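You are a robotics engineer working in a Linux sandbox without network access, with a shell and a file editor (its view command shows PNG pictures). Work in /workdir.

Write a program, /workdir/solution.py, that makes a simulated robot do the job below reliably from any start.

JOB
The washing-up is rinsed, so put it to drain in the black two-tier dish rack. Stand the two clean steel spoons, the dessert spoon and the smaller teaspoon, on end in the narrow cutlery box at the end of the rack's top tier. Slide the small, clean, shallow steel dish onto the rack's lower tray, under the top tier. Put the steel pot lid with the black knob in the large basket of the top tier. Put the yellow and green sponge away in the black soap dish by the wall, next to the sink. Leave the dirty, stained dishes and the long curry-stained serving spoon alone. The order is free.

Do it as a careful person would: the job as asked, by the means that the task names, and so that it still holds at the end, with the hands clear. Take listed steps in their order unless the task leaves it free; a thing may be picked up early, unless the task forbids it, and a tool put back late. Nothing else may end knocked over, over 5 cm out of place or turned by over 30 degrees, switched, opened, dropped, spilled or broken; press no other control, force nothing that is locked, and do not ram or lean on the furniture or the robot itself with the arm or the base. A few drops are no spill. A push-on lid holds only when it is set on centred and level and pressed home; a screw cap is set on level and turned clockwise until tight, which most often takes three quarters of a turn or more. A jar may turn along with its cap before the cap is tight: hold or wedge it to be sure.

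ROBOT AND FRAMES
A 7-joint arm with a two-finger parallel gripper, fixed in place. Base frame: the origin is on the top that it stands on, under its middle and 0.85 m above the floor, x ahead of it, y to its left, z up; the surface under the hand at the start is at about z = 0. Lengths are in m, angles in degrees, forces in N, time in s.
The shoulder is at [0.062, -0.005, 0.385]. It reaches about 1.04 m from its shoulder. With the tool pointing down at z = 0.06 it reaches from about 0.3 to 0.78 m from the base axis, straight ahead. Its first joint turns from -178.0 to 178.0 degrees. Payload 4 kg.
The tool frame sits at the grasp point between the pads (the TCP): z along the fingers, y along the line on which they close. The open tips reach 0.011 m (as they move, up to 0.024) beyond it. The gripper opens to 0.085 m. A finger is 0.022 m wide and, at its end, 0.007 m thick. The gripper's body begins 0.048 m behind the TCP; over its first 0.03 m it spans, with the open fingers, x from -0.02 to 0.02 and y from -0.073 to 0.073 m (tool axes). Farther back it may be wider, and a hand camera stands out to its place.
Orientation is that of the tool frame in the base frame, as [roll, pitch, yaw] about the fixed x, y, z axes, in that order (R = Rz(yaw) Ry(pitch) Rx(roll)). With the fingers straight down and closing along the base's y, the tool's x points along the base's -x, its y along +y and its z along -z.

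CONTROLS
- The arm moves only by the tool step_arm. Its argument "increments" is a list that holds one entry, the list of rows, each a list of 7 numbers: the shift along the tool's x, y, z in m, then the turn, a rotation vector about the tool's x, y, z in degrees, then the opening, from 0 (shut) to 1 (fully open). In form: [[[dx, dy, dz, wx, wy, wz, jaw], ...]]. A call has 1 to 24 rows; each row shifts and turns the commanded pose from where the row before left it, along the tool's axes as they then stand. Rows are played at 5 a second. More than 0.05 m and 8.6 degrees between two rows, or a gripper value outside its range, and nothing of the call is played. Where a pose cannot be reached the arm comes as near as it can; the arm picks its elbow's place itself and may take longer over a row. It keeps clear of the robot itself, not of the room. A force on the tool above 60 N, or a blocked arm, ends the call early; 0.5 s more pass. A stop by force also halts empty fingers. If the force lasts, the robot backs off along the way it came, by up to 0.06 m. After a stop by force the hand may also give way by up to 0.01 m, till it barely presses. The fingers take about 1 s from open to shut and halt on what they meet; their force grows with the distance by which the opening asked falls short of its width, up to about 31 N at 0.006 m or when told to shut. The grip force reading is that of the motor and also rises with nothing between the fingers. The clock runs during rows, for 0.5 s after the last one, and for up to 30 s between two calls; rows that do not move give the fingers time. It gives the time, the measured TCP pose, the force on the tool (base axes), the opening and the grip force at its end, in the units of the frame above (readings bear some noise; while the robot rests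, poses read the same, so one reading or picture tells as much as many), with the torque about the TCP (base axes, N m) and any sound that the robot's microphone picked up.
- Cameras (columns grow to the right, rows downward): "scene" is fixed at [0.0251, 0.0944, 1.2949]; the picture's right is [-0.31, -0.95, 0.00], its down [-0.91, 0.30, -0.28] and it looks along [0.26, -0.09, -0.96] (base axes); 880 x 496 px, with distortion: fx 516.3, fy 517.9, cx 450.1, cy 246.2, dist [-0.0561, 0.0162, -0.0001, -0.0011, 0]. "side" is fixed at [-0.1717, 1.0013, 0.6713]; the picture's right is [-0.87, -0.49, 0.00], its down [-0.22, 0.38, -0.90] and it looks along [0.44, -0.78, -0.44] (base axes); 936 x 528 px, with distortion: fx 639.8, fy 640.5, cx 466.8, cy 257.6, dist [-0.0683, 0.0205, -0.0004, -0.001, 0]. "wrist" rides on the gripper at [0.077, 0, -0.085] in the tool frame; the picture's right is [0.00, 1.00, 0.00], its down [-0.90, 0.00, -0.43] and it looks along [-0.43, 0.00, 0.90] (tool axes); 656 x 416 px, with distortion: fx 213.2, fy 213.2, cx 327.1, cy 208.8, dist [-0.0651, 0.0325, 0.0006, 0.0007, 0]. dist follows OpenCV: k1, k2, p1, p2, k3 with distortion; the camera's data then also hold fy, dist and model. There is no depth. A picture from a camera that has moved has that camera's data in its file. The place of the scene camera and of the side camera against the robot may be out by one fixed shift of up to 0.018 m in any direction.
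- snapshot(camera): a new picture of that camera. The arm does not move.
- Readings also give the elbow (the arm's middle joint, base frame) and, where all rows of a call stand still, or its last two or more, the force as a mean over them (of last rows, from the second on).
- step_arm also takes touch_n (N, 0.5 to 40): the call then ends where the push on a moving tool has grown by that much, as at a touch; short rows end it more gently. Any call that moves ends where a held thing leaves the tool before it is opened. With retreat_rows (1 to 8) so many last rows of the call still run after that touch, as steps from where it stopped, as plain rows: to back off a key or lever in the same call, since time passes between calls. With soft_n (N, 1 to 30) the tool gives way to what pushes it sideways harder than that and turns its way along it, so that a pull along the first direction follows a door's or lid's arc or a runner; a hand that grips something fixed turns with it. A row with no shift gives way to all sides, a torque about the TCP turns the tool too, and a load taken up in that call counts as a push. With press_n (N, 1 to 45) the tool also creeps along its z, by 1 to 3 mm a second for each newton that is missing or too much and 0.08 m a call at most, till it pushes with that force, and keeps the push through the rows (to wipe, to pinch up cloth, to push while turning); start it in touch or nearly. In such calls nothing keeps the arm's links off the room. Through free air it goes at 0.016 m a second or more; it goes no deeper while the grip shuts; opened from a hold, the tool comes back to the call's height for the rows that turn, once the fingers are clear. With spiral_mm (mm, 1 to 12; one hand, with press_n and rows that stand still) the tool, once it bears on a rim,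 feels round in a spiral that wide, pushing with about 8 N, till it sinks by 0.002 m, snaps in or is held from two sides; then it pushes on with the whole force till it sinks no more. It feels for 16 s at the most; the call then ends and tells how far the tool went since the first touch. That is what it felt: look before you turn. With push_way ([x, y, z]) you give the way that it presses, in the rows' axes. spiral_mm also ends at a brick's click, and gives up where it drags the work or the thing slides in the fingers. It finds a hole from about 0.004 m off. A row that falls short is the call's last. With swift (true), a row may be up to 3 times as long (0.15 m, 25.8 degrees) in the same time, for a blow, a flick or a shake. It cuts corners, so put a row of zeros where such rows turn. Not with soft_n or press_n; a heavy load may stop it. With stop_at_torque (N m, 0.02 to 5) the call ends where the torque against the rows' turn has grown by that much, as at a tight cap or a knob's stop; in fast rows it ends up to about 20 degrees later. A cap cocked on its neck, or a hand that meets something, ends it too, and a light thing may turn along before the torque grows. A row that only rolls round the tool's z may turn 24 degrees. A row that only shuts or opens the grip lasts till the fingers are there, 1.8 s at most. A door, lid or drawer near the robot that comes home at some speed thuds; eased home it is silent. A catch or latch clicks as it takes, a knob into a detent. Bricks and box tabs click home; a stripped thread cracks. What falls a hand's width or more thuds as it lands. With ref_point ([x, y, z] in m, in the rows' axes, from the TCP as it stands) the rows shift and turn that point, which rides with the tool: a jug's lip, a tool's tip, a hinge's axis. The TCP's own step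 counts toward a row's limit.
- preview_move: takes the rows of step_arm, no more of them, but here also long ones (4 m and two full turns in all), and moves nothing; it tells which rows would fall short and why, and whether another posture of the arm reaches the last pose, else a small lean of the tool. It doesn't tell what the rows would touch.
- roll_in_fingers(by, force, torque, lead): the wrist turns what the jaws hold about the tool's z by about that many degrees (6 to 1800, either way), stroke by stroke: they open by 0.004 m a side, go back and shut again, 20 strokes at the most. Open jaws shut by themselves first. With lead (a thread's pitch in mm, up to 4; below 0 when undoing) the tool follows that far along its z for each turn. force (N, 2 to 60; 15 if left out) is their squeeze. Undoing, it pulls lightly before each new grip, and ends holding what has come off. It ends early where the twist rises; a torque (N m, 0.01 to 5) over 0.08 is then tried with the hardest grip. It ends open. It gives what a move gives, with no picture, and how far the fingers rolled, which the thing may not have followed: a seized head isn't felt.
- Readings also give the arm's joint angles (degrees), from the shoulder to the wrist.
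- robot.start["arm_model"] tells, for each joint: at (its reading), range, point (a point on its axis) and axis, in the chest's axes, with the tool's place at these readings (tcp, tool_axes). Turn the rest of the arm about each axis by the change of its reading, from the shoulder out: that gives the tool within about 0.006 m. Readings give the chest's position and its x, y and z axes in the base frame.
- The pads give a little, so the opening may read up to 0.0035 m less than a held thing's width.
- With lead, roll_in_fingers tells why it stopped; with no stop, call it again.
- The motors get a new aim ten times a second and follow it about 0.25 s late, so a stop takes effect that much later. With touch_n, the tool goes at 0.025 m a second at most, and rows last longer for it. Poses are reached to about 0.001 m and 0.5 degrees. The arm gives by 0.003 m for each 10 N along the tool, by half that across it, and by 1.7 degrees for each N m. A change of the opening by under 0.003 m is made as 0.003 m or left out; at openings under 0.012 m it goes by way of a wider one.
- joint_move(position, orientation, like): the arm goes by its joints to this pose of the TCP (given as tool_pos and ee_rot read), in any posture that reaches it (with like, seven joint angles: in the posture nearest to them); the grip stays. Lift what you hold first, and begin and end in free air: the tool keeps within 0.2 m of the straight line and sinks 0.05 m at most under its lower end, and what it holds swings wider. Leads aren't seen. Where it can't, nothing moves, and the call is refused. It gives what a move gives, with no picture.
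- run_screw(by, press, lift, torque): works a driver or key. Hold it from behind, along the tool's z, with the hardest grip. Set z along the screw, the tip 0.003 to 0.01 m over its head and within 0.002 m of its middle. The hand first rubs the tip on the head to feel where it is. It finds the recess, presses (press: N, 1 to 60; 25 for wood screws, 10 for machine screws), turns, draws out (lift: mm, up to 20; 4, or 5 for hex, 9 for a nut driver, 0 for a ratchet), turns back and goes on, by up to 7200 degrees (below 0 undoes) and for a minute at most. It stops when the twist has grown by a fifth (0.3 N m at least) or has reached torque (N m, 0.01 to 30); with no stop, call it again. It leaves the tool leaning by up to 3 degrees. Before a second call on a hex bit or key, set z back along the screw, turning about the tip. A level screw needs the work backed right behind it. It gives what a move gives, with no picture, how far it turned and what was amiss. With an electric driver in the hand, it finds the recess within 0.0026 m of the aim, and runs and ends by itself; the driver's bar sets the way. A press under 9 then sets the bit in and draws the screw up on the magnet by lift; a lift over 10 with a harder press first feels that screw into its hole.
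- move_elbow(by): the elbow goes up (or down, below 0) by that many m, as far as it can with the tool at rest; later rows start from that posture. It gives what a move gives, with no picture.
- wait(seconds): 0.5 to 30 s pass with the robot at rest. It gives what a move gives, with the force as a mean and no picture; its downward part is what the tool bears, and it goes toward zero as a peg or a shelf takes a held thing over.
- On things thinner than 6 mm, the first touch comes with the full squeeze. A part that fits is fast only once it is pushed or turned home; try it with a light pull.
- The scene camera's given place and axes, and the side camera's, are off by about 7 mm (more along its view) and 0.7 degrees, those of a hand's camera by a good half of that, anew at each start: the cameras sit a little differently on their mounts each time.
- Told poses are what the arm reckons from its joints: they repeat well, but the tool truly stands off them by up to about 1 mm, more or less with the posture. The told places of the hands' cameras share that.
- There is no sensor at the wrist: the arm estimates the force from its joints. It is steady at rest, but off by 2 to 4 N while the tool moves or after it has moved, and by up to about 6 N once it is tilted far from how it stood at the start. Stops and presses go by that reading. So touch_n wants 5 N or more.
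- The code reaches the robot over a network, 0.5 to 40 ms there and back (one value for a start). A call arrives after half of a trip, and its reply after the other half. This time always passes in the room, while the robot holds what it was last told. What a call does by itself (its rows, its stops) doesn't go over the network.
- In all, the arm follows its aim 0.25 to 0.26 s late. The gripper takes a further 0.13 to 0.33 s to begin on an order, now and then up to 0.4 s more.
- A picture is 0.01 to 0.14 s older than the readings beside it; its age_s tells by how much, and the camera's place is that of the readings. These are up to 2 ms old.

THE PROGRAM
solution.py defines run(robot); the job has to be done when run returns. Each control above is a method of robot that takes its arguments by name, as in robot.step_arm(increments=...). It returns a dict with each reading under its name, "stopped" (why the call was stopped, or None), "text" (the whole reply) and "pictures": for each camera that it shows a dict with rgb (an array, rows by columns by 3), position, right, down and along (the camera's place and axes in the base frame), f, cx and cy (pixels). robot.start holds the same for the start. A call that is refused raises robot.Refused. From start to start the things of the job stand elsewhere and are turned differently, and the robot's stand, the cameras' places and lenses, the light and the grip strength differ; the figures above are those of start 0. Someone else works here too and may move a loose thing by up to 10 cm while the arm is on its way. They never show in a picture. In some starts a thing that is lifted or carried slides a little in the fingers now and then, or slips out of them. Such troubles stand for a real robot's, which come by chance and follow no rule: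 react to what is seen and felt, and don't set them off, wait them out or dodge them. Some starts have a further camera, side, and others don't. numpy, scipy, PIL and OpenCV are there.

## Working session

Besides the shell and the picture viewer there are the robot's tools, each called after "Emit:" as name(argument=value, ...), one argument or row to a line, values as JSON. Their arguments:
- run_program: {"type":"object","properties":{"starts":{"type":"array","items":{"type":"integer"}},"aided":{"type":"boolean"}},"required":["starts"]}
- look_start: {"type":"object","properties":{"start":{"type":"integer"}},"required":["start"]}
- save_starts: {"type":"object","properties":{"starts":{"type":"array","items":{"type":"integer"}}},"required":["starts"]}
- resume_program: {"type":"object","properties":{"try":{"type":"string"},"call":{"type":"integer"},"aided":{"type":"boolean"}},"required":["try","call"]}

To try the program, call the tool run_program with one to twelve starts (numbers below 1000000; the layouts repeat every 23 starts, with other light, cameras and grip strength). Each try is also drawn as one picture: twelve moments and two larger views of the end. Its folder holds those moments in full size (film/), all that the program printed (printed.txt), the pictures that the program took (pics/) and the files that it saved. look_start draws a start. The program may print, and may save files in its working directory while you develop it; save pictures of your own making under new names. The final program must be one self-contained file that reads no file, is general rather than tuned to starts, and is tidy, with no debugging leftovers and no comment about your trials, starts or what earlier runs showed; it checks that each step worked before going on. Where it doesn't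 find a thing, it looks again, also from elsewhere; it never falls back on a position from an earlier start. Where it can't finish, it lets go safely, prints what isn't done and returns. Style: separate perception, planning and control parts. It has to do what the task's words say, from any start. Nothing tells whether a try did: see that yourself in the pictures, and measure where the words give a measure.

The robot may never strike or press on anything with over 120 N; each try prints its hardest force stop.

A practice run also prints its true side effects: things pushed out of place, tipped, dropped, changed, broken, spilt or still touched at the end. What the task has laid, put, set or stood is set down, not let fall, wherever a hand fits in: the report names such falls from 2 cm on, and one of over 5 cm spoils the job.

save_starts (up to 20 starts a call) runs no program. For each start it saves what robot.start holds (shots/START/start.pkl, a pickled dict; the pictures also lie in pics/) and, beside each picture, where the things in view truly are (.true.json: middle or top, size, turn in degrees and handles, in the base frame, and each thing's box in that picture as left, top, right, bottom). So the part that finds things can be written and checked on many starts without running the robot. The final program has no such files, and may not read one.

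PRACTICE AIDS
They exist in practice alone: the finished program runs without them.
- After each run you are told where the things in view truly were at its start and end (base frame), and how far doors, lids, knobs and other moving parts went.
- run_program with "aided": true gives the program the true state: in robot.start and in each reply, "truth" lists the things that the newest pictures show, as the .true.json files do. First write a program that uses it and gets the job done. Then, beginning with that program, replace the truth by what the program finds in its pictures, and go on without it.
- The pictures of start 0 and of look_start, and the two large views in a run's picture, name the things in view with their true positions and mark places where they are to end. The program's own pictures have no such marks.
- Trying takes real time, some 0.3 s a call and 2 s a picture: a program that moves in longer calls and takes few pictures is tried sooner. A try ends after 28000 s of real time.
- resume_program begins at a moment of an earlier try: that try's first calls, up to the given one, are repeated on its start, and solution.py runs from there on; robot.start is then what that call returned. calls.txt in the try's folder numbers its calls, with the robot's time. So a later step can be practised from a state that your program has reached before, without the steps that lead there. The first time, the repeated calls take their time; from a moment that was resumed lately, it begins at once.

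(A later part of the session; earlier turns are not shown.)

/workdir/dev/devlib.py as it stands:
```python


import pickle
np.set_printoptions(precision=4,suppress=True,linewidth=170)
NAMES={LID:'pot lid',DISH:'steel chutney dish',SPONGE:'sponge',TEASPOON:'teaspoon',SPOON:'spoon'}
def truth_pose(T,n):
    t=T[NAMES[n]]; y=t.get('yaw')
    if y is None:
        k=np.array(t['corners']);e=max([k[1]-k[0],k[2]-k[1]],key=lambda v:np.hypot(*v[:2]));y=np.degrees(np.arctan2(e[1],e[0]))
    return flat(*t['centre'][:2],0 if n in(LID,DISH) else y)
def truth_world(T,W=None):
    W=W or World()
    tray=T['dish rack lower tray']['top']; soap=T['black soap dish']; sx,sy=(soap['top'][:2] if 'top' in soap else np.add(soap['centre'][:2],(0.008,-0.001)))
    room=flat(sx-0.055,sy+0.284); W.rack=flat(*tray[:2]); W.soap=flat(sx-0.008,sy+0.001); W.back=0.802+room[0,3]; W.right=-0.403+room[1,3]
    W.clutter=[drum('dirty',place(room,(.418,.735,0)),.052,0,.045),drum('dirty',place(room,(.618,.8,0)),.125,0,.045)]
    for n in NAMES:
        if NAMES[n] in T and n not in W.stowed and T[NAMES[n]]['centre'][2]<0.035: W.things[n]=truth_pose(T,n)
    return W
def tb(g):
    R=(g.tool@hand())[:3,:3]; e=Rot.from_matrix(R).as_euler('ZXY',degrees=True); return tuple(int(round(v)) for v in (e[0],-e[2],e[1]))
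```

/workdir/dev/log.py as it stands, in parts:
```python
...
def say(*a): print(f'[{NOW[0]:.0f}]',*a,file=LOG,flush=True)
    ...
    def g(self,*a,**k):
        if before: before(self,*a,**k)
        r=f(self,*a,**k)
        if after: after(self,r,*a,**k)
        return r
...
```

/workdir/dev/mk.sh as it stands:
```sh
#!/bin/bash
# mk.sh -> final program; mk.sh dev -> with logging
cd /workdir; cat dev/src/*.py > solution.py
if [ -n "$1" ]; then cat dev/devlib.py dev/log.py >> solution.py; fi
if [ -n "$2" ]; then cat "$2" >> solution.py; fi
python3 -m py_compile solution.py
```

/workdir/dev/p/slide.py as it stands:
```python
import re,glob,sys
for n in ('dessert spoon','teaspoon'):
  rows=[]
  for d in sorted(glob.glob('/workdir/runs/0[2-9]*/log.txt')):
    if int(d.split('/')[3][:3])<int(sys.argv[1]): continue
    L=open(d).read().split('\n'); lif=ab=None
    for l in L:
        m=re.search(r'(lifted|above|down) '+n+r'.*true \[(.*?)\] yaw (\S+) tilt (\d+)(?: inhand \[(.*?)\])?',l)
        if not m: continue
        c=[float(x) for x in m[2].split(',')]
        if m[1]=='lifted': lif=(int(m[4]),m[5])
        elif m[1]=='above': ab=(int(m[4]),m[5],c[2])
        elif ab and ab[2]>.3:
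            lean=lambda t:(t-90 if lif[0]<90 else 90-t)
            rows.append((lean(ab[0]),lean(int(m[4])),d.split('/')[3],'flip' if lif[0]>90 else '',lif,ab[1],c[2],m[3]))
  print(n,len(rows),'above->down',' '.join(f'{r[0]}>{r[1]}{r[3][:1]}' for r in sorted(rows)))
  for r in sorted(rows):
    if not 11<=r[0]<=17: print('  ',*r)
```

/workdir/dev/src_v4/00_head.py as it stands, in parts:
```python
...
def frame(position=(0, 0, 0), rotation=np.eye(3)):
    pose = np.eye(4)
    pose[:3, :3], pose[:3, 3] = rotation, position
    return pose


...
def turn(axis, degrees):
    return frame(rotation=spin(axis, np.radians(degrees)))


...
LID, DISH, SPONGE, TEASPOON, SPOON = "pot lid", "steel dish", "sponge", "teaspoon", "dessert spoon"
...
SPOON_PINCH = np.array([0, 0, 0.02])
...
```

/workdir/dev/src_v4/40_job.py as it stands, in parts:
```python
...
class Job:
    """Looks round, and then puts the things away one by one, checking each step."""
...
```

Emit:
run_program(
  starts=[116,117,118,119,120,121,122,123,124,125,126,127],
  aided=true,
)

```text
start 116: the program ran to its end; ended at 581 s after 215 calls; force stops 0; side effects: none; picture: runs/042_start116/film.png
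truly, at the start (base frame, m): spoon middle [0.204, 0.287, 0.009], turned -82.0 degrees; dish rack cutlery box top [0.543, -0.011, 0.179], turned 180.0 degrees; teaspoon middle [0.392, 0.43, 0.007], turned 38.0 degrees; steel chutney dish middle [0.107, 0.415, 0.015], turned 7.0 degrees; dish rack lower tray top [0.543, -0.188, 0.033], turned 180.0 degrees; pot lid middle [0.481, 0.235, 0.028], turned 98.0 degrees; dish rack top basket top [0.543, -0.236, 0.179], turned 180.0 degrees; sponge middle [0.527, 0.518, 0.016]; black soap dish top [0.005, -0.334, 0.004], turned 180.0 degrees
truly, at the end (base frame, m): spoon middle [0.506, 0.035, 0.271], turned -89.0 degrees; dish rack cutlery box top [0.543, -0.011, 0.179], turned 180.0 degrees; teaspoon middle [0.45, 0.033, 0.246], turned -92.0 degrees; steel chutney dish middle [0.477, -0.158, 0.048], turned -124.0 degrees; dish rack lower tray top [0.543, -0.188, 0.033], turned 180.0 degrees; pot lid middle [0.544, -0.237, 0.25], turned 98.0 degrees; dish rack top basket top [0.543, -0.236, 0.179], turned 180.0 degrees; sponge middle [0.036, -0.332, 0.032]; black soap dish top [0.005, -0.334, 0.004], turned 180.0 degrees
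truly, parts that move: sink wall socket switch turns from -7 (shut) to 7 (open) degrees: -7 at the start, -7 to -7 on the way, -7 at the end; left tap handle turns from 0 (shut) to 90 (open) degrees: 0 at the start, 0 to 0 on the way, 0 at the end
Everything is put away.

start 117: the program ran to its end; ended at 629 s after 264 calls; force stops 0; side effects: none; picture: runs/042_start117/film.png
truly, at the start (base frame, m): spoon middle [0.265, 0.311, 0.009], turned -170.0 degrees; dish rack cutlery box top [0.578, 0.039, 0.179], turned 180.0 degrees; teaspoon middle [0.445, 0.543, 0.007], turned -128.0 degrees; steel chutney dish middle [0.283, 0.497, 0.015], turned -37.0 degrees; dish rack lower tray top [0.578, -0.138, 0.033], turned 180.0 degrees; pot lid middle [0.682, 0.297, 0.028], turned 60.0 degrees; dish rack top basket top [0.578, -0.186, 0.179], turned 180.0 degrees; sponge middle [0.71, 0.607, 0.016]; black soap dish top [0.055, -0.284, 0.004], turned 180.0 degrees; canister middle [0.65, 0.43, 0.773], turned -97.0 degrees
truly, at the end (base frame, m): spoon middle [0.54, 0.085, 0.27], turned -90.0 degrees; dish rack cutlery box top [0.578, 0.039, 0.179], turned 180.0 degrees; teaspoon middle [0.486, 0.083, 0.246], turned -95.0 degrees; steel chutney dish middle [0.509, -0.139, 0.048], turned -113.0 degrees; dish rack lower tray top [0.578, -0.138, 0.033], turned 180.0 degrees; pot lid middle [0.579, -0.187, 0.25], turned 60.0 degrees; dish rack top basket top [0.578, -0.186, 0.179], turned 180.0 degrees; sponge middle [0.083, -0.285, 0.032]; black soap dish top [0.055, -0.284, 0.004], turned 180.0 degrees
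truly, parts that move: sink wall socket switch turns from -7 (shut) to 7 (open) degrees: -7 at the start, -7 to -7 on the way, -7 at the end; left tap handle turns from 0 (shut) to 90 (open) degrees: 0 at the start, 0 to 0 on the way, 0 at the end
Trouble with the teaspoon: it is not in the hand.
Everything is put away.

start 118: the program ran to its end; ended at 604 s after 240 calls; force stops 0; side effects: none; picture: runs/042_start118/film.png
truly, at the start (base frame, m): spoon middle [0.34, 0.257, 0.009], turned 115.0 degrees; dish rack cutlery box top [0.596, 0.039, 0.179], turned 180.0 degrees; teaspoon middle [0.405, 0.576, 0.007], turned -50.0 degrees; steel chutney dish middle [0.223, 0.499, 0.015], turned 28.0 degrees; dish rack lower tray top [0.596, -0.138, 0.033], turned 180.0 degrees; pot lid middle [0.557, 0.323, 0.028], turned -24.0 degrees; dish rack top basket top [0.596, -0.186, 0.179], turned 180.0 degrees; sponge middle [0.556, 0.569, 0.016]; black soap dish top [0.055, -0.284, 0.004], turned 180.0 degrees
truly, at the end (base frame, m): spoon middle [0.559, 0.085, 0.271], turned -92.0 degrees; dish rack cutlery box top [0.596, 0.039, 0.179], turned 180.0 degrees; teaspoon middle [0.497, 0.083, 0.247], turned -85.0 degrees; steel chutney dish middle [0.529, -0.138, 0.048], turned -44.0 degrees; dish rack lower tray top [0.596, -0.138, 0.033], turned 180.0 degrees; pot lid middle [0.596, -0.187, 0.25], turned -24.0 degrees; dish rack top basket top [0.596, -0.186, 0.179], turned 180.0 degrees; sponge middle [0.084, -0.283, 0.032]; black soap dish top [0.055, -0.284, 0.004], turned 180.0 degrees
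truly, parts that move: sink wall socket switch turns from -7 (shut) to 7 (open) degrees: -7 at the start, -7 to -7 on the way, -7 at the end; left tap handle turns from 0 (shut) to 90 (open) degrees: 0 at the start, 0 to 0 on the way, 0 at the end
Trouble with the dessert spoon: it is not seen where it should be.
Everything is put away.

start 119: the program ran to its end; ended at 470 s after 190 calls; force stops 0; side effects: none; picture: runs/042_start119/film.png
truly, at the start (base frame, m): spoon middle [0.522, 0.418, 0.009], turned -165.0 degrees; dish rack cutlery box top [0.586, 0.039, 0.179], turned 180.0 degrees; teaspoon middle [0.488, 0.561, 0.007], turned 111.0 degrees; steel chutney dish middle [0.214, 0.362, 0.015], turned -94.0 degrees; dish rack lower tray top [0.586, -0.138, 0.033], turned 180.0 degrees; pot lid middle [0.649, 0.245, 0.028], turned -94.0 degrees; dish rack top basket top [0.586, -0.186, 0.179], turned 180.0 degrees; sponge middle [0.644, 0.574, 0.016]; black soap dish top [0.055, -0.284, 0.004], turned 180.0 degrees; sink wall socket switch middle [0.276, -0.39, 0.31], turned to -7.0 degrees (shut -7.0, open 7.0); dish rack middle [0.586, -0.138, 0.138], turned 180.0 degrees; hand grater middle [0.11, -0.392, 0.47], turned 180.0 degrees
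truly, at the end (base frame, m): spoon middle [0.55, 0.085, 0.271], turned -88.0 degrees; dish rack cutlery box top [0.586, 0.039, 0.179], turned 180.0 degrees; teaspoon middle [0.493, 0.084, 0.247], turned -97.0 degrees; steel chutney dish middle [0.52, -0.137, 0.048], turned 156.0 degrees; dish rack lower tray top [0.586, -0.138, 0.033], turned 180.0 degrees; pot lid middle [0.586, -0.185, 0.25], turned -94.0 degrees; dish rack top basket top [0.586, -0.186, 0.179], turned 180.0 degrees; sponge middle [0.084, -0.284, 0.032]; black soap dish top [0.055, -0.284, 0.004], turned 180.0 degrees
truly, parts that move: sink wall socket switch turns from -7 (shut) to 7 (open) degrees: -7 at the start, -7 to -7 on the way, -7 at the end; left tap handle turns from 0 (shut) to 90 (open) degrees: 0 at the start, 0 to 0 on the way, 0 at the end; tap spout turns from 0 (shut) to -75 (open) degrees: 0 at the start, 0 to 0 on the way, 0 at the end
Everything is put away.

start 120: the program ran to its end; ended at 459 s after 188 calls; force stops 0; side effects: none; picture: runs/042_start120/film.png
truly, at the start (base frame, m): spoon middle [0.423, 0.254, 0.009], turned 88.0 degrees; dish rack cutlery box top [0.593, 0.039, 0.179], turned 180.0 degrees; teaspoon middle [0.506, 0.472, 0.007], turned 26.0 degrees; steel chutney dish middle [0.298, 0.511, 0.015], turned 156.0 degrees; dish rack lower tray top [0.593, -0.138, 0.033], turned 180.0 degrees; pot lid middle [0.583, 0.251, 0.028], turned -89.0 degrees; dish rack top basket top [0.593, -0.186, 0.179], turned 180.0 degrees; sponge middle [0.451, 0.595, 0.016]; black soap dish top [0.055, -0.284, 0.004], turned 180.0 degrees
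truly, at the end (base frame, m): spoon middle [0.556, 0.085, 0.27], turned -88.0 degrees; dish rack cutlery box top [0.593, 0.039, 0.179], turned 180.0 degrees; teaspoon middle [0.491, 0.082, 0.246], turned -86.0 degrees; steel chutney dish middle [0.526, -0.14, 0.048], turned 85.0 degrees; dish rack lower tray top [0.593, -0.138, 0.033], turned 180.0 degrees; pot lid middle [0.592, -0.185, 0.25], turned -89.0 degrees; dish rack top basket top [0.593, -0.186, 0.179], turned 180.0 degrees; sponge middle [0.084, -0.286, 0.032]; black soap dish top [0.055, -0.284, 0.004], turned 180.0 degrees
truly, parts that move: sink wall socket switch turns from -7 (shut) to 7 (open) degrees: -7 at the start, -7 to -7 on the way, -7 at the end; left tap handle turns from 0 (shut) to 90 (open) degrees: 0 at the start, 0 to 0 on the way, 0 at the end
Everything is put away.

start 121: the program ran to its end; ended at 533 s after 208 calls; force stops 0; side effects: none; picture: runs/042_start121/film.png
truly, at the start (base frame, m): spoon middle [0.299, 0.195, 0.009], turned 15.0 degrees; dish rack cutlery box top [0.582, -0.011, 0.179], turned 180.0 degrees; teaspoon middle [0.453, 0.427, 0.007], turned 155.0 degrees; steel chutney dish middle [0.297, 0.323, 0.015], turned 0.0 degrees; dish rack lower tray top [0.582, -0.188, 0.033], turned 180.0 degrees; pot lid middle [0.602, 0.216, 0.028], turned 81.0 degrees; dish rack top basket top [0.582, -0.236, 0.179], turned 180.0 degrees; sponge middle [0.695, 0.541, 0.016]; black soap dish top [0.055, -0.334, 0.004], turned 180.0 degrees
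truly, at the end (base frame, m): spoon middle [0.543, 0.035, 0.27], turned -89.0 degrees; dish rack cutlery box top [0.582, -0.011, 0.179], turned 180.0 degrees; teaspoon middle [0.49, 0.031, 0.245], turned -93.0 degrees; steel chutney dish middle [0.517, -0.159, 0.048], turned 131.0 degrees; dish rack lower tray top [0.582, -0.188, 0.033], turned 180.0 degrees; pot lid middle [0.582, -0.235, 0.25], turned 81.0 degrees; dish rack top basket top [0.582, -0.236, 0.179], turned 180.0 degrees; sponge middle [0.086, -0.334, 0.032]; black soap dish top [0.055, -0.334, 0.004], turned 180.0 degrees
truly, parts that move: sink wall socket switch turns from -7 (shut) to 7 (open) degrees: -7 at the start, -7 to -7 on the way, -7 at the end; left tap handle turns from 0 (shut) to 90 (open) degrees: 0 at the start, 0 to 0 on the way, 0 at the end
Everything is put away.

start 122: the program ran to its end; ended at 662 s after 252 calls; force stops 0; side effects: none; picture: runs/042_start122/film.png
truly, at the start (base frame, m): spoon middle [0.435, 0.276, 0.009], turned 89.0 degrees; dish rack cutlery box top [0.58, 0.039, 0.179], turned 180.0 degrees; teaspoon middle [0.461, 0.497, 0.007], turned 174.0 degrees; steel chutney dish middle [0.202, 0.344, 0.015], turned -31.0 degrees; dish rack lower tray top [0.58, -0.138, 0.033], turned 180.0 degrees; pot lid middle [0.635, 0.315, 0.028], turned 58.0 degrees; dish rack top basket top [0.58, -0.186, 0.179], turned 180.0 degrees; sponge middle [0.514, 0.597, 0.016]; black soap dish top [0.055, -0.284, 0.004], turned 180.0 degrees; canister middle [0.65, 0.43, 0.773], turned -97.0 degrees
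truly, at the end (base frame, m): spoon middle [0.542, 0.085, 0.27], turned -89.0 degrees; dish rack cutlery box top [0.58, 0.039, 0.179], turned -180.0 degrees; teaspoon middle [0.485, 0.082, 0.246], turned -92.0 degrees; steel chutney dish middle [0.512, -0.139, 0.048], turned -162.0 degrees; dish rack lower tray top [0.58, -0.138, 0.033], turned -180.0 degrees; pot lid middle [0.579, -0.187, 0.25], turned 58.0 degrees; dish rack top basket top [0.58, -0.186, 0.179], turned -180.0 degrees; sponge middle [0.083, -0.284, 0.032]; black soap dish top [0.055, -0.284, 0.004], turned 180.0 degrees
truly, parts that move: sink wall socket switch turns from -7 (shut) to 7 (open) degrees: -7 at the start, -7 to -7 on the way, -7 at the end; left tap handle turns from 0 (shut) to 90 (open) degrees: 0 at the start, 0 to 0 on the way, 0 at the end
Trouble with the dessert spoon: it is not seen where it should be.
Everything is put away.

start 123: the program ran to its end; ended at 400 s after 168 calls; force stops 0; side effects: none; picture: runs/042_start123/film.png
truly, at the start (base frame, m): spoon middle [0.396, 0.264, 0.009], turned 101.0 degrees; dish rack cutlery box top [0.599, -0.011, 0.179], turned 180.0 degrees; teaspoon middle [0.479, 0.539, 0.007], turned 96.0 degrees; steel chutney dish middle [0.266, 0.463, 0.015], turned -171.0 degrees; dish rack lower tray top [0.599, -0.188, 0.033], turned 180.0 degrees; pot lid middle [0.636, 0.344, 0.028], turned 171.0 degrees; dish rack top basket top [0.599, -0.236, 0.179], turned 180.0 degrees; sponge middle [0.401, 0.505, 0.016]; black soap dish top [0.055, -0.334, 0.004], turned 180.0 degrees; dish rack middle [0.599, -0.188, 0.138], turned 180.0 degrees
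truly, at the end (base frame, m): spoon middle [0.563, 0.035, 0.27], turned -88.0 degrees; dish rack cutlery box top [0.599, -0.012, 0.179], turned 180.0 degrees; teaspoon middle [0.507, 0.032, 0.245], turned -91.0 degrees; steel chutney dish middle [0.531, -0.16, 0.048], turned 116.0 degrees; dish rack lower tray top [0.599, -0.188, 0.033], turned 180.0 degrees; pot lid middle [0.598, -0.236, 0.25], turned 171.0 degrees; dish rack top basket top [0.599, -0.236, 0.179], turned 180.0 degrees; sponge middle [0.086, -0.335, 0.032]; black soap dish top [0.055, -0.334, 0.004], turned 180.0 degrees
truly, parts that move: sink wall socket switch turns from -7 (shut) to 7 (open) degrees: -7 at the start, -7 to -7 on the way, -7 at the end; left tap handle turns from 0 (shut) to 90 (open) degrees: 0 at the start, 0 to 0 on the way, 0 at the end; tap spout turns from 0 (shut) to -75 (open) degrees: 0 at the start, 0 to 0 on the way, 0 at the end
Everything is put away.

start 124: the program ran to its end; ended at 397 s after 174 calls; force stops 0; side effects: none; picture: runs/042_start124/film.png
truly, at the start (base frame, m): spoon middle [0.349, 0.276, 0.009], turned 158.0 degrees; dish rack cutlery box top [0.577, -0.011, 0.179], turned 180.0 degrees; teaspoon middle [0.449, 0.54, 0.007], turned 78.0 degrees; steel chutney dish middle [0.243, 0.464, 0.015], turned -75.0 degrees; dish rack lower tray top [0.577, -0.188, 0.033], turned 180.0 degrees; pot lid middle [0.659, 0.297, 0.028], turned -169.0 degrees; dish rack top basket top [0.577, -0.236, 0.179], turned 180.0 degrees; sponge middle [0.618, 0.573, 0.016]; black soap dish top [0.055, -0.334, 0.004], turned 180.0 degrees
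truly, at the end (base frame, m): spoon middle [0.538, 0.035, 0.271], turned -89.0 degrees; dish rack cutlery box top [0.577, -0.011, 0.179], turned 180.0 degrees; teaspoon middle [0.484, 0.034, 0.247], turned -95.0 degrees; steel chutney dish middle [0.506, -0.159, 0.048], turned -165.0 degrees; dish rack lower tray top [0.577, -0.188, 0.033], turned 180.0 degrees; pot lid middle [0.577, -0.236, 0.25], turned -168.0 degrees; dish rack top basket top [0.577, -0.236, 0.179], turned 180.0 degrees; sponge middle [0.082, -0.332, 0.032]; black soap dish top [0.055, -0.334, 0.004], turned 180.0 degrees
truly, parts that move: sink wall socket switch turns from -7 (shut) to 7 (open) degrees: -7 at the start, -7 to -7 on the way, -7 at the end; left tap handle turns from 0 (shut) to 90 (open) degrees: 0 at the start, 0 to 0 on the way, 0 at the end
Everything is put away.

start 125: the program ran to its end; ended at 542 s after 221 calls; force stops 0; side effects: none; picture: runs/042_start125/film.png
truly, at the start (base frame, m): spoon middle [0.297, 0.426, 0.009], turned -27.0 degrees; dish rack cutlery box top [0.596, 0.039, 0.179], turned 180.0 degrees; teaspoon middle [0.476, 0.545, 0.007], turned -104.0 degrees; steel chutney dish middle [0.288, 0.218, 0.015], turned -98.0 degrees; dish rack lower tray top [0.596, -0.138, 0.033], turned 180.0 degrees; pot lid middle [0.559, 0.311, 0.028], turned 163.0 degrees; dish rack top basket top [0.596, -0.186, 0.179], turned 180.0 degrees; sponge middle [0.649, 0.537, 0.016]; black soap dish top [0.055, -0.284, 0.004], turned 180.0 degrees
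truly, at the end (base frame, m): spoon middle [0.56, 0.085, 0.271], turned -89.0 degrees; dish rack cutlery box top [0.596, 0.039, 0.179], turned 180.0 degrees; teaspoon middle [0.502, 0.083, 0.246], turned -94.0 degrees; steel chutney dish middle [0.529, -0.137, 0.048], turned 30.0 degrees; dish rack lower tray top [0.596, -0.138, 0.033], turned 180.0 degrees; pot lid middle [0.596, -0.186, 0.25], turned 155.0 degrees; dish rack top basket top [0.596, -0.186, 0.179], turned 180.0 degrees; sponge middle [0.082, -0.284, 0.032]; black soap dish top [0.055, -0.284, 0.004], turned 180.0 degrees
truly, parts that move: sink wall socket switch turns from -7 (shut) to 7 (open) degrees: -7 at the start, -7 to -7 on the way, -7 at the end; left tap handle turns from 0 (shut) to 90 (open) degrees: 0 at the start, 0 to 0 on the way, 0 at the end
Everything is put away.

start 126: the program ran to its end; ended at 594 s after 217 calls; force stops 0; side effects: none; picture: runs/042_start126/film.png
truly, at the start (base frame, m): spoon middle [0.285, 0.246, 0.009], turned -78.0 degrees; dish rack cutlery box top [0.531, -0.011, 0.179], turned 180.0 degrees; teaspoon middle [0.405, 0.5, 0.007], turned -37.0 degrees; steel chutney dish middle [0.214, 0.454, 0.015], turned -31.0 degrees; dish rack lower tray top [0.531, -0.188, 0.033], turned 180.0 degrees; pot lid middle [0.511, 0.287, 0.028], turned 178.0 degrees; dish rack top basket top [0.531, -0.236, 0.179], turned 180.0 degrees; sponge middle [0.576, 0.51, 0.016]; black soap dish top [0.005, -0.334, 0.004], turned 180.0 degrees; dish rack middle [0.531, -0.188, 0.138], turned 180.0 degrees
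truly, at the end (base frame, m): spoon middle [0.493, 0.035, 0.271], turned -90.0 degrees; dish rack cutlery box top [0.531, -0.011, 0.179], turned 180.0 degrees; teaspoon middle [0.435, 0.033, 0.246], turned -89.0 degrees; steel chutney dish middle [0.463, -0.188, 0.048], turned -143.0 degrees; dish rack lower tray top [0.531, -0.188, 0.033], turned 180.0 degrees; pot lid middle [0.531, -0.236, 0.25], turned 178.0 degrees; dish rack top basket top [0.531, -0.236, 0.179], turned 180.0 degrees; sponge middle [0.034, -0.332, 0.032]; black soap dish top [0.005, -0.334, 0.004], turned 180.0 degrees
truly, parts that move: sink wall socket switch turns from -7 (shut) to 7 (open) degrees: -7 at the start, -7 to -7 on the way, -7 at the end; left tap handle turns from 0 (shut) to 90 (open) degrees: 0 at the start, 0 to 0 on the way, 0 at the end
Everything is put away.

start 127: the program ran to its end; ended at 690 s after 258 calls; force stops 0; side effects: none; picture: runs/042_start127/film.png
truly, at the start (base frame, m): spoon middle [0.225, 0.236, 0.009], turned -100.0 degrees; dish rack cutlery box top [0.579, -0.011, 0.179], turned 180.0 degrees; teaspoon middle [0.448, 0.47, 0.007], turned -131.0 degrees; steel chutney dish middle [0.285, 0.485, 0.015], turned -32.0 degrees; dish rack lower tray top [0.579, -0.188, 0.033], turned 180.0 degrees; pot lid middle [0.599, 0.242, 0.028], turned -149.0 degrees; dish rack top basket top [0.579, -0.236, 0.179], turned 180.0 degrees; sponge middle [0.67, 0.57, 0.016]; black soap dish top [0.055, -0.334, 0.004], turned 180.0 degrees; canister middle [0.65, 0.38, 0.773], turned -97.0 degrees
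truly, at the end (base frame, m): spoon middle [0.543, 0.036, 0.271], turned -90.0 degrees; dish rack cutlery box top [0.579, -0.011, 0.179], turned -180.0 degrees; teaspoon middle [0.482, 0.033, 0.246], turned -87.0 degrees; steel chutney dish middle [0.511, -0.159, 0.048], turned -105.0 degrees; dish rack lower tray top [0.579, -0.188, 0.033], turned -180.0 degrees; pot lid middle [0.579, -0.236, 0.25], turned -149.0 degrees; dish rack top basket top [0.579, -0.236, 0.179], turned -180.0 degrees; sponge middle [0.083, -0.333, 0.032]; black soap dish top [0.055, -0.334, 0.004], turned 180.0 degrees
truly, parts that move: sink wall socket switch turns from -7 (shut) to 7 (open) degrees: -7 at the start, -7 to -7 on the way, -7 at the end; left tap handle turns from 0 (shut) to 90 (open) degrees: 0 at the start, 0 to 0 on the way, 0 at the end
Trouble with the dessert spoon: it is not seen where it should be.
Everything is put away.
```

```bash
cd /workdir; kill $(cat /tmp/memlog.pid) 2>/dev/null; sort -k2 -n -r /tmp/mem.log | head -1; tail -qn1 runs/042*/log.txt | awk '{printf "%s ",$2}'; echo; python3 dev/p/slide.py 42; grep -h -A1 "  sag " runs/042*/log.txt | grep -v "spoon 0.0 " | grep -E "sag|righted" | cut -c1-140; grep -h "in_place" runs/04[12]*/log.txt | awk '{print $3,$4,($5 ~ /^#/ ? $6 : $5)}' | sed 's/#[0-9]*//' | sort | uniq -c; ls runs/042_start121/film
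```

```text
13:38:05 3386 598
['348808'] ['344220'] ['344944'] ['344368'] ['348640'] ['353572'] ['356504'] ['343412'] ['341552'] ['348428'] ['344528'] ['348784'] 
dessert spoon 12 above->down 14>15 14>16 14>17 14>17 14>17 14>17 14>18 14>18 14>18 14>19 15>17 15>19
teaspoon 12 above->down 16>18 16>20 16>21 16>21 17>16 17>17 17>17 17>18 17>18 17>18 17>18 17>19
     24 dessert spoon True
     24 pot lid True
     24 sponge  True
     24 steel dish True
     24 teaspoon  True
00_0s.png
01_27s.png
02_49s.png
03_101s.png
04_123s.png
05_162s.png
06_194s.png
07_246s.png
08_289s.png
09_368s.png
10_435s.png
11_533s.png
```

View /workdir/runs/042_start121/film.png

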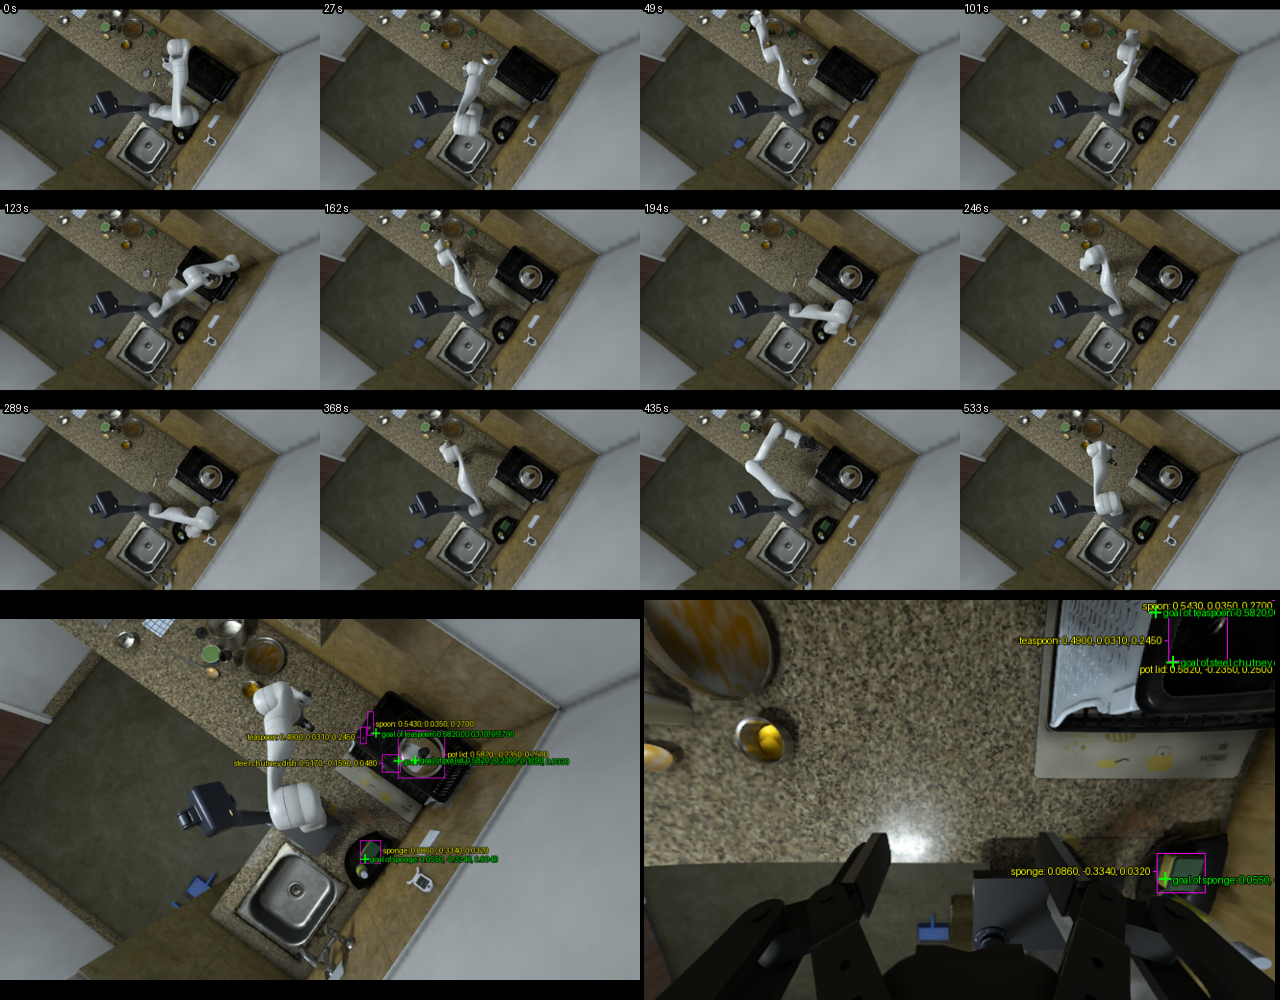

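```bash
cd /workdir; rm -rf runs/042*/pics; cat > dev/t_sag.py <<'E'

import os
_tk=Job.take; _cy=Job.carry; FIN=[0]
SAG=(6,9,12)[int(os.getcwd().split('start')[-1])%3] if 'start' in os.getcwd() else 9
def _carry(s,n,p,t): FIN[0]=t.final; _cy(s,n,p,t)
def _take(s,n,p,g):
    if FIN[0] and n==SPOON:
        say('  FAKE SAG',SAG); g=replace(g,tool=g.tool@frame(SPOON_PINCH)@turn(Y,SAG)@frame(-SPOON_PINCH))
    _tk(s,n,p,g)
Job.take=_take; Job.carry=_carry
_pa=Job.put_away
Job.put_away=lambda s,n:_pa(s,n) if n in (LID,SPOON) else s.left.pop(n)
E
dev/mk.sh dev dev/t_sag.py
```

```text
(no output)
```

Emit:
run_program(
  starts=[128,131,132,135,136,137],
  aided=true,
)

```text
start 128: the program ran to its end; ended at 387 s after 172 calls; force stops 0; side effects: none; picture: runs/043_start128/film.png
truly, at the start (base frame, m): spoon middle [0.424, 0.286, 0.009], turned 100.0 degrees; dish rack cutlery box top [0.597, -0.011, 0.179], turned 180.0 degrees; teaspoon middle [0.489, 0.595, 0.007], turned -179.0 degrees; steel chutney dish middle [0.231, 0.495, 0.015], turned 18.0 degrees; dish rack lower tray top [0.597, -0.188, 0.033], turned 180.0 degrees; pot lid middle [0.675, 0.301, 0.028], turned 101.0 degrees; dish rack top basket top [0.597, -0.236, 0.179], turned 180.0 degrees; sponge middle [0.701, 0.568, 0.016]; black soap dish top [0.055, -0.334, 0.004], turned 180.0 degrees; dish rack middle [0.597, -0.188, 0.138], turned 180.0 degrees
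truly, at the end (base frame, m): spoon middle [0.559, 0.031, 0.264], turned -89.0 degrees; dish rack cutlery box top [0.598, -0.013, 0.179], turned 180.0 degrees; teaspoon middle [0.489, 0.595, 0.007], turned -179.0 degrees; steel chutney dish middle [0.231, 0.495, 0.015], turned 18.0 degrees; dish rack lower tray top [0.598, -0.19, 0.033], turned 180.0 degrees; pot lid middle [0.598, -0.237, 0.25], turned 98.0 degrees; dish rack top basket top [0.598, -0.238, 0.179], turned 180.0 degrees; sponge middle [0.701, 0.568, 0.016]; black soap dish top [0.055, -0.334, 0.004], turned 180.0 degrees
truly, parts that move: sink wall socket switch turns from -7 (shut) to 7 (open) degrees: -7 at the start, -7 to -7 on the way, -7 at the end; left tap handle turns from 0 (shut) to 90 (open) degrees: 0 at the start, 0 to 0 on the way, 0 at the end
Trouble with the pot lid: it is not in the hand.
Trouble with the dessert spoon: the fingers met something above it.
Trouble with the dessert spoon: the fingers met something above it.
Everything is put away.

start 131: the program ran to its end; ended at 292 s after 110 calls; force stops 0; side effects: none; picture: runs/043_start131/film.png
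truly, at the start (base frame, m): spoon middle [0.413, 0.213, 0.009], turned -73.0 degrees; dish rack cutlery box top [0.593, -0.011, 0.179], turned 180.0 degrees; teaspoon middle [0.398, 0.498, 0.007], turned 41.0 degrees; steel chutney dish middle [0.256, 0.274, 0.015], turned -25.0 degrees; dish rack lower tray top [0.593, -0.188, 0.033], turned 180.0 degrees; pot lid middle [0.641, 0.237, 0.028], turned -108.0 degrees; dish rack top basket top [0.593, -0.236, 0.179], turned 180.0 degrees; sponge middle [0.561, 0.515, 0.016]; black soap dish top [0.005, -0.334, 0.004], turned 180.0 degrees; canister middle [0.6, 0.38, 0.773], turned -97.0 degrees
truly, at the end (base frame, m): spoon middle [0.555, 0.03, 0.26], turned -88.0 degrees; dish rack cutlery box top [0.593, -0.011, 0.179], turned 180.0 degrees; teaspoon middle [0.398, 0.498, 0.007], turned 41.0 degrees; steel chutney dish middle [0.256, 0.274, 0.015], turned -25.0 degrees; dish rack lower tray top [0.593, -0.188, 0.033], turned 180.0 degrees; pot lid middle [0.592, -0.237, 0.25], turned -108.0 degrees; dish rack top basket top [0.593, -0.236, 0.179], turned 180.0 degrees; sponge middle [0.561, 0.515, 0.016]; black soap dish top [0.005, -0.334, 0.004], turned 180.0 degrees
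truly, parts that move: sink wall socket switch turns from -7 (shut) to 7 (open) degrees: -7 at the start, -7 to -7 on the way, -7 at the end; left tap handle turns from 0 (shut) to 90 (open) degrees: 0 at the start, 0 to 0 on the way, 0 at the end
Everything is put away.

start 132: the program ran to its end; ended at 481 s after 205 calls; force stops 0; side effects: none; picture: runs/043_start132/film.png
truly, at the start (base frame, m): spoon middle [0.366, 0.323, 0.009], turned -159.0 degrees; dish rack cutlery box top [0.648, 0.038, 0.179], turned 180.0 degrees; teaspoon middle [0.48, 0.515, 0.007], turned -176.0 degrees; steel chutney dish middle [0.185, 0.572, 0.015], turned 162.0 degrees; dish rack lower tray top [0.648, -0.138, 0.033], turned 180.0 degrees; pot lid middle [0.688, 0.276, 0.028], turned -6.0 degrees; dish rack top basket top [0.648, -0.186, 0.179], turned 180.0 degrees; sponge middle [0.566, 0.605, 0.016]; black soap dish top [0.055, -0.284, 0.004], turned 180.0 degrees
truly, at the end (base frame, m): spoon middle [0.601, 0.085, 0.271], turned -91.0 degrees; dish rack cutlery box top [0.648, 0.038, 0.179], turned 180.0 degrees; teaspoon middle [0.48, 0.515, 0.007], turned -176.0 degrees; steel chutney dish middle [0.185, 0.572, 0.015], turned 162.0 degrees; dish rack lower tray top [0.648, -0.138, 0.033], turned 180.0 degrees; pot lid middle [0.647, -0.186, 0.25], turned -6.0 degrees; dish rack top basket top [0.648, -0.186, 0.179], turned 180.0 degrees; sponge middle [0.566, 0.605, 0.016]; black soap dish top [0.055, -0.284, 0.004], turned 180.0 degrees
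truly, parts that move: sink wall socket switch turns from -7 (shut) to 7 (open) degrees: -7 at the start, -7 to -7 on the way, -7 at the end; left tap handle turns from 0 (shut) to 90 (open) degrees: 0 at the start, 0 to 0 on the way, 0 at the end
Trouble with the dessert spoon: it is not seen in its place.
Not done: the dessert spoon, because it is not seen in its place.

start 135: the program ran to its end; ended at 722 s after 321 calls; force stops 0; side effects: pot lid was dropped, not set down; pot lid was let fall 9 cm into its place; picture: runs/043_start135/film.png
truly, at the start (base frame, m): spoon middle [0.429, 0.372, 0.009], turned 79.0 degrees; dish rack cutlery box top [0.593, 0.039, 0.179], turned 180.0 degrees; teaspoon middle [0.45, 0.604, 0.007], turned -132.0 degrees; steel chutney dish middle [0.283, 0.313, 0.015], turned -136.0 degrees; dish rack lower tray top [0.593, -0.138, 0.033], turned 180.0 degrees; pot lid middle [0.632, 0.387, 0.028], turned 5.0 degrees; dish rack top basket top [0.593, -0.186, 0.179], turned 180.0 degrees; sponge middle [0.65, 0.604, 0.016]; black soap dish top [0.055, -0.284, 0.004], turned 180.0 degrees
truly, at the end (base frame, m): spoon middle [0.427, 0.372, 0.009], turned 79.0 degrees; dish rack cutlery box top [0.593, 0.039, 0.179], turned 180.0 degrees; teaspoon middle [0.45, 0.604, 0.007], turned -132.0 degrees; steel chutney dish middle [0.283, 0.313, 0.015], turned -136.0 degrees; dish rack lower tray top [0.593, -0.138, 0.033], turned 180.0 degrees; pot lid middle [0.488, 0.319, 0.037], turned 4.0 degrees; dish rack top basket top [0.593, -0.186, 0.179], turned 180.0 degrees; sponge middle [0.65, 0.604, 0.016]; black soap dish top [0.055, -0.284, 0.004], turned 180.0 degrees
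truly, parts that move: sink wall socket switch turns from -7 (shut) to 7 (open) degrees: -7 at the start, -7 to -7 on the way, -7 at the end; left tap handle turns from 0 (shut) to 90 (open) degrees: 0 at the start, 0 to 0 on the way, 0 at the end
Trouble with the pot lid: it is not in the hand.
Not done: the pot lid, because it was not found.
Not done: the dessert spoon, because it was not found.

start 136: the program ran to its end; ended at 206 s after 86 calls; force stops 0; side effects: none; picture: runs/043_start136/film.png
truly, at the start (base frame, m): spoon middle [0.441, 0.277, 0.009], turned 79.0 degrees; dish rack cutlery box top [0.61, 0.039, 0.179], turned 180.0 degrees; teaspoon middle [0.435, 0.537, 0.007], turned 6.0 degrees; steel chutney dish middle [0.287, 0.281, 0.015], turned 58.0 degrees; dish rack lower tray top [0.61, -0.138, 0.033], turned 180.0 degrees; pot lid middle [0.646, 0.333, 0.028], turned 99.0 degrees; dish rack top basket top [0.61, -0.186, 0.179], turned 180.0 degrees; sponge middle [0.632, 0.543, 0.016]; black soap dish top [0.055, -0.284, 0.004], turned 180.0 degrees
truly, at the end (base frame, m): spoon middle [0.574, 0.086, 0.271], turned -92.0 degrees; dish rack cutlery box top [0.61, 0.039, 0.179], turned 180.0 degrees; teaspoon middle [0.435, 0.537, 0.007], turned 6.0 degrees; steel chutney dish middle [0.287, 0.281, 0.015], turned 58.0 degrees; dish rack lower tray top [0.61, -0.138, 0.033], turned 180.0 degrees; pot lid middle [0.608, -0.187, 0.25], turned 99.0 degrees; dish rack top basket top [0.61, -0.186, 0.179], turned 180.0 degrees; sponge middle [0.632, 0.543, 0.016]; black soap dish top [0.055, -0.284, 0.004], turned 180.0 degrees
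truly, parts that move: sink wall socket switch turns from -7 (shut) to 7 (open) degrees: -7 at the start, -7 to -7 on the way, -7 at the end; left tap handle turns from 0 (shut) to 90 (open) degrees: 0 at the start, 0 to 0 on the way, 0 at the end
Everything is put away.

start 137: the program ran to its end; ended at 286 s after 108 calls; force stops 0; side effects: none; picture: runs/043_start137/film.png
truly, at the start (base frame, m): spoon middle [0.307, 0.248, 0.009], turned -32.0 degrees; dish rack cutlery box top [0.591, 0.039, 0.179], turned 180.0 degrees; teaspoon middle [0.433, 0.55, 0.007], turned -90.0 degrees; steel chutney dish middle [0.194, 0.533, 0.015], turned -128.0 degrees; dish rack lower tray top [0.591, -0.138, 0.033], turned 180.0 degrees; pot lid middle [0.681, 0.291, 0.028], turned 176.0 degrees; dish rack top basket top [0.591, -0.186, 0.179], turned 180.0 degrees; sponge middle [0.535, 0.571, 0.016]; black soap dish top [0.055, -0.284, 0.004], turned 180.0 degrees; sink wall socket switch middle [0.276, -0.39, 0.31], turned to -7.0 degrees (shut -7.0, open 7.0); dish rack middle [0.591, -0.138, 0.138], turned 180.0 degrees; hand grater middle [0.11, -0.392, 0.47], turned 180.0 degrees
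truly, at the end (base frame, m): spoon middle [0.555, 0.085, 0.27], turned -89.0 degrees; dish rack cutlery box top [0.591, 0.039, 0.179], turned 180.0 degrees; teaspoon middle [0.433, 0.55, 0.007], turned -90.0 degrees; steel chutney dish middle [0.194, 0.533, 0.015], turned -128.0 degrees; dish rack lower tray top [0.591, -0.138, 0.033], turned 180.0 degrees; pot lid middle [0.59, -0.188, 0.25], turned 175.0 degrees; dish rack top basket top [0.591, -0.186, 0.179], turned 180.0 degrees; sponge middle [0.535, 0.571, 0.016]; black soap dish top [0.055, -0.284, 0.004], turned 180.0 degrees
truly, parts that move: sink wall socket switch turns from -7 (shut) to 7 (open) degrees: -7 at the start, -7 to -7 on the way, -7 at the end; left tap handle turns from 0 (shut) to 90 (open) degrees: 0 at the start, 0 to 0 on the way, 0 at the end
Everything is put away.
```

```bash
cd /workdir; for s in 128 131 132 136 137; do echo == $s; grep -E "FAKE|lifted dess|  sag |righted|down dess|in_place dess|release" runs/043_start$s/log.txt | tail -9 | cut -c1-150; done; echo == 135; sed -n '10,40p' runs/043_start135/log.txt | cut -c1-190
```

```text
== 128
[350]   lifted dessert spoon w 0.0106 true [0.4, 0.439, 0.077] yaw 90.0 tilt 0 inhand [24  0 44] nominal [19  0 50]
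[354]   sag dessert spoon 15.1 true [0.56, 0.095, 0.398] yaw -81.0 tilt 119
[354]   righted by 7.5
[369]   release at [0.5583 0.0535 0.3092] F [-0.3, 1.1, -1.3] w 0.0106
[373]   down dessert spoon true [0.559, 0.031, 0.264] yaw -89.0 tilt 120
[374]   in_place dessert spoon #48 False 0.56 want [0.561 0.02  0.274] true [0.559, 0.031, 0.264] yaw -89.0 tilt 120
[375]   in_place dessert spoon #49 False 0.6 want [0.561 0.02  0.274] true [0.559, 0.031, 0.264] yaw -89.0 tilt 120
[376]   in_place dessert spoon #50 False 0.21 want [0.561 0.02  0.274] true [0.559, 0.031, 0.264] yaw -89.0 tilt 120
[378]   in_place dessert spoon #51 True 0.67 want [0.561 0.02  0.274] true [0.559, 0.031, 0.264] yaw -89.0 tilt 120
== 131
[202]   release at [0.3911 0.3539 0.0254] F [-1.0, 0.1, -1.7] w 0.0091
[206]   down dessert spoon true [0.4, 0.369, 0.009] yaw 58.0 tilt 0
[248]   FAKE SAG 12
[256]   lifted dessert spoon w 0.0106 true [0.401, 0.369, 0.077] yaw 57.0 tilt 0 inhand [24  1 45] nominal [19  0 50]
[261]   sag dessert spoon 13.6 true [0.556, 0.097, 0.397] yaw -71.0 tilt 116
[261]   righted by 0.0
[276]   release at [0.556  0.0562 0.3023] F [0.0, 3.8, 3.4] w 0.0106
[280]   down dessert spoon true [0.555, 0.03, 0.26] yaw -88.0 tilt 125
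[281]   in_place dessert spoon #30 True 0.68 want [0.556 0.019 0.274] true [0.555, 0.03, 0.26] yaw -88.0 tilt 125
== 132
[114]   release at [ 0.6475 -0.1878  0.2798] F [-0.7, 0.0, -0.8] w 0.038
[176]   FAKE SAG 6
[184]   lifted dessert spoon w 0.0107 true [0.366, 0.322, 0.078] yaw -160.0 tilt 1 inhand [27  1 41] nominal [22  0 47]
[189]   sag dessert spoon 6.3 true [0.6, 0.151, 0.395] yaw -73.0 tilt 110
[189]   righted by 6.3
[203]   release at [0.6017 0.1043 0.3109] F [0.0, 4.1, 0.7] w 0.0105
[206]   down dessert spoon true [0.601, 0.085, 0.271] yaw -91.0 tilt 106
[208]   in_place dessert spoon #25 False 0.56 want [0.6   0.069 0.274] true [0.601, 0.085, 0.271] yaw -91.0 tilt 106
[209]   in_place dessert spoon #26 False 0.49 want [0.6   0.069 0.274] true [0.601, 0.085, 0.271] yaw -91.0 tilt 106
== 136
[117]   release at [ 0.6098 -0.187   0.28  ] F [0.3, -0.8, -0.9] w 0.0385
[165]   FAKE SAG 9
[173]   lifted dessert spoon w 0.0104 true [0.44, 0.276, 0.078] yaw 80.0 tilt 5 inhand [29 -2 36] nominal [26  0 43]
[177]   sag dessert spoon 9.7 true [0.574, 0.152, 0.399] yaw -85.0 tilt 114
[177]   righted by 9.7
[192]   release at [0.5755 0.106  0.3086] F [-2.6, -5.3, 1.0] w 0.0104
[195]   down dessert spoon true [0.574, 0.086, 0.271] yaw -92.0 tilt 107
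[197]   in_place dessert spoon #25 True 1.08 want [0.575 0.07  0.274] true [0.574, 0.086, 0.271] yaw -92.0 tilt 107
== 137
[198]   release at [0.3303 0.4208 0.0247] F [-3.8, 0.5, -0.3] w 0.0096
[202]   down dessert spoon true [0.331, 0.441, 0.009] yaw 90.0 tilt 4
[243]   FAKE SAG 12
[251]   lifted dessert spoon w 0.0104 true [0.331, 0.44, 0.078] yaw 89.0 tilt 2 inhand [24  0 44] nominal [19  0 50]
[256]   sag dessert spoon 11.1 true [0.555, 0.15, 0.399] yaw -71.0 tilt 116
[256]   righted by 11.1
[272]   release at [0.5542 0.1063 0.3131] F [-4.4, 0.3, -2.1] w 0.0104
[275]   down dessert spoon true [0.555, 0.085, 0.27] yaw -89.0 tilt 109
[277]   in_place dessert spoon #30 True 0.67 want [0.554 0.071 0.274] true [0.555, 0.085, 0.27] yaw -89.0 tilt 109
== 135
[86]   find pot lid 3 #15 [0.632 0.387] 0 up 0.0,1.0 lik [1.22, 1.22] err [-0.5  0.2]
[86] PLAN pot lid final (0,) head -150 -> -150 berth [ 0.    -0.048] 15 p [34. 69. -0. 40.  0. 71. -4.] cpu 25
[94]   lies_at pot lid #15 True 0.82 true [0.632, 0.387, 0.028] yaw 5.0 tilt 0
[98]   lies_at pot lid #16 True 0.77 true [0.632, 0.387, 0.028] yaw 5.0 tilt 0
[101]   lifted pot lid w 0.0379 true [0.632, 0.388, 0.098] yaw 5.0 tilt 0 inhand [ 1 -1 29] nominal [ 0  0 57]
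[103]    stop: stopped in row 9: the held thing left the tool; the commanded pose is   [0.4692, 0.2979, 0.2119] [0.5, 0.0, -1.4] w 0.0
[105]   backed out [0.4693 0.2978 0.2117] true [0.488, 0.319, 0.037] yaw 4.0 tilt 5
[105] !! Trouble with the pot lid: it is not in the hand.
[117]   find steel dish 3 #20 [0.282 0.312] 0 up 0.0,1.0 lik [0.96] err [-0.7 -0.8]
[117]   find dessert spoon 3 #20 NOT FOUND lik [] true [0.427, 0.372, 0.009] yaw 79.0 tilt 14
[117]   find pot lid 3 #20 NOT FOUND lik [] true [0.488, 0.319, 0.037] yaw 4.0 tilt 5
[166]   GUESSES pot lid [[0.49, 0.32]] [0.87] true [0.488, 0.319, 0.037] yaw 4.0 tilt 5
[188]   find dessert spoon 3 #35 NOT FOUND lik [] true [0.427, 0.372, 0.009] yaw 79.0 tilt 14
[188]   find pot lid 3 #35 NOT FOUND lik [] true [0.488, 0.319, 0.037] yaw 4.0 tilt 5
[248]   GUESSES pot lid [[0.49, 0.32]] [0.86] true [0.488, 0.319, 0.037] yaw 4.0 tilt 5
[267]   find dessert spoon 3 #50 NOT FOUND lik [] true [0.427, 0.372, 0.009] yaw 79.0 tilt 14
[267]   find pot lid 3 #50 NOT FOUND lik [] true [0.488, 0.319, 0.037] yaw 4.0 tilt 5
[280]   find steel dish 3 #53 [0.282 0.312] 0 up 0.0,1.0 lik [1.04] err [-0.5 -0.6]
[280]   find dessert spoon 3 #53 NOT FOUND lik [] true [0.427, 0.372, 0.009] yaw 79.0 tilt 14
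[325]   GUESSES dessert spoon [[0.73, 0.74]] [0.66] true [0.427, 0.372, 0.009] yaw 79.0 tilt 14
[342]   find sponge 3 #68 [0.65  0.604] 81 up 0.0,1.0 lik [1.3, 1.03] err [-0.3  0.2]
[342]   find dessert spoon 3 #68 NOT FOUND lik [] true [0.427, 0.372, 0.009] yaw 79.0 tilt 14
[404]   GUESSES dessert spoon [[0.7, 0.1]] [0.64] true [0.427, 0.372, 0.009] yaw 79.0 tilt 14
[425]   find dessert spoon 2 #82 NOT FOUND lik [] true [0.427, 0.372, 0.009] yaw 79.0 tilt 14
[477]   GUESSES pot lid [[0.49, 0.32]] [0.88] true [0.488, 0.319, 0.037] yaw 4.0 tilt 5
[498]   find pot lid 3 #97 NOT FOUND lik [] true [0.488, 0.319, 0.037] yaw 4.0 tilt 5
[557]   GUESSES pot lid [[0.49, 0.32]] [0.85] true [0.488, 0.319, 0.037] yaw 4.0 tilt 5
[576]   find pot lid 3 #112 NOT FOUND lik [] true [0.488, 0.319, 0.037] yaw 4.0 tilt 5
[625]   GUESSES dessert spoon [[0.74, 0.74]] [0.61] true [0.427, 0.372, 0.009] yaw 79.0 tilt 14
[644]   find sponge 3 #127 [0.65  0.604] 81 up 0.0,1.0 lik [1.25] err [-0.4 -0.1]
[644]   find dessert spoon 3 #127 NOT FOUND lik [] true [0.427, 0.372, 0.009] yaw 79.0 tilt 14
```

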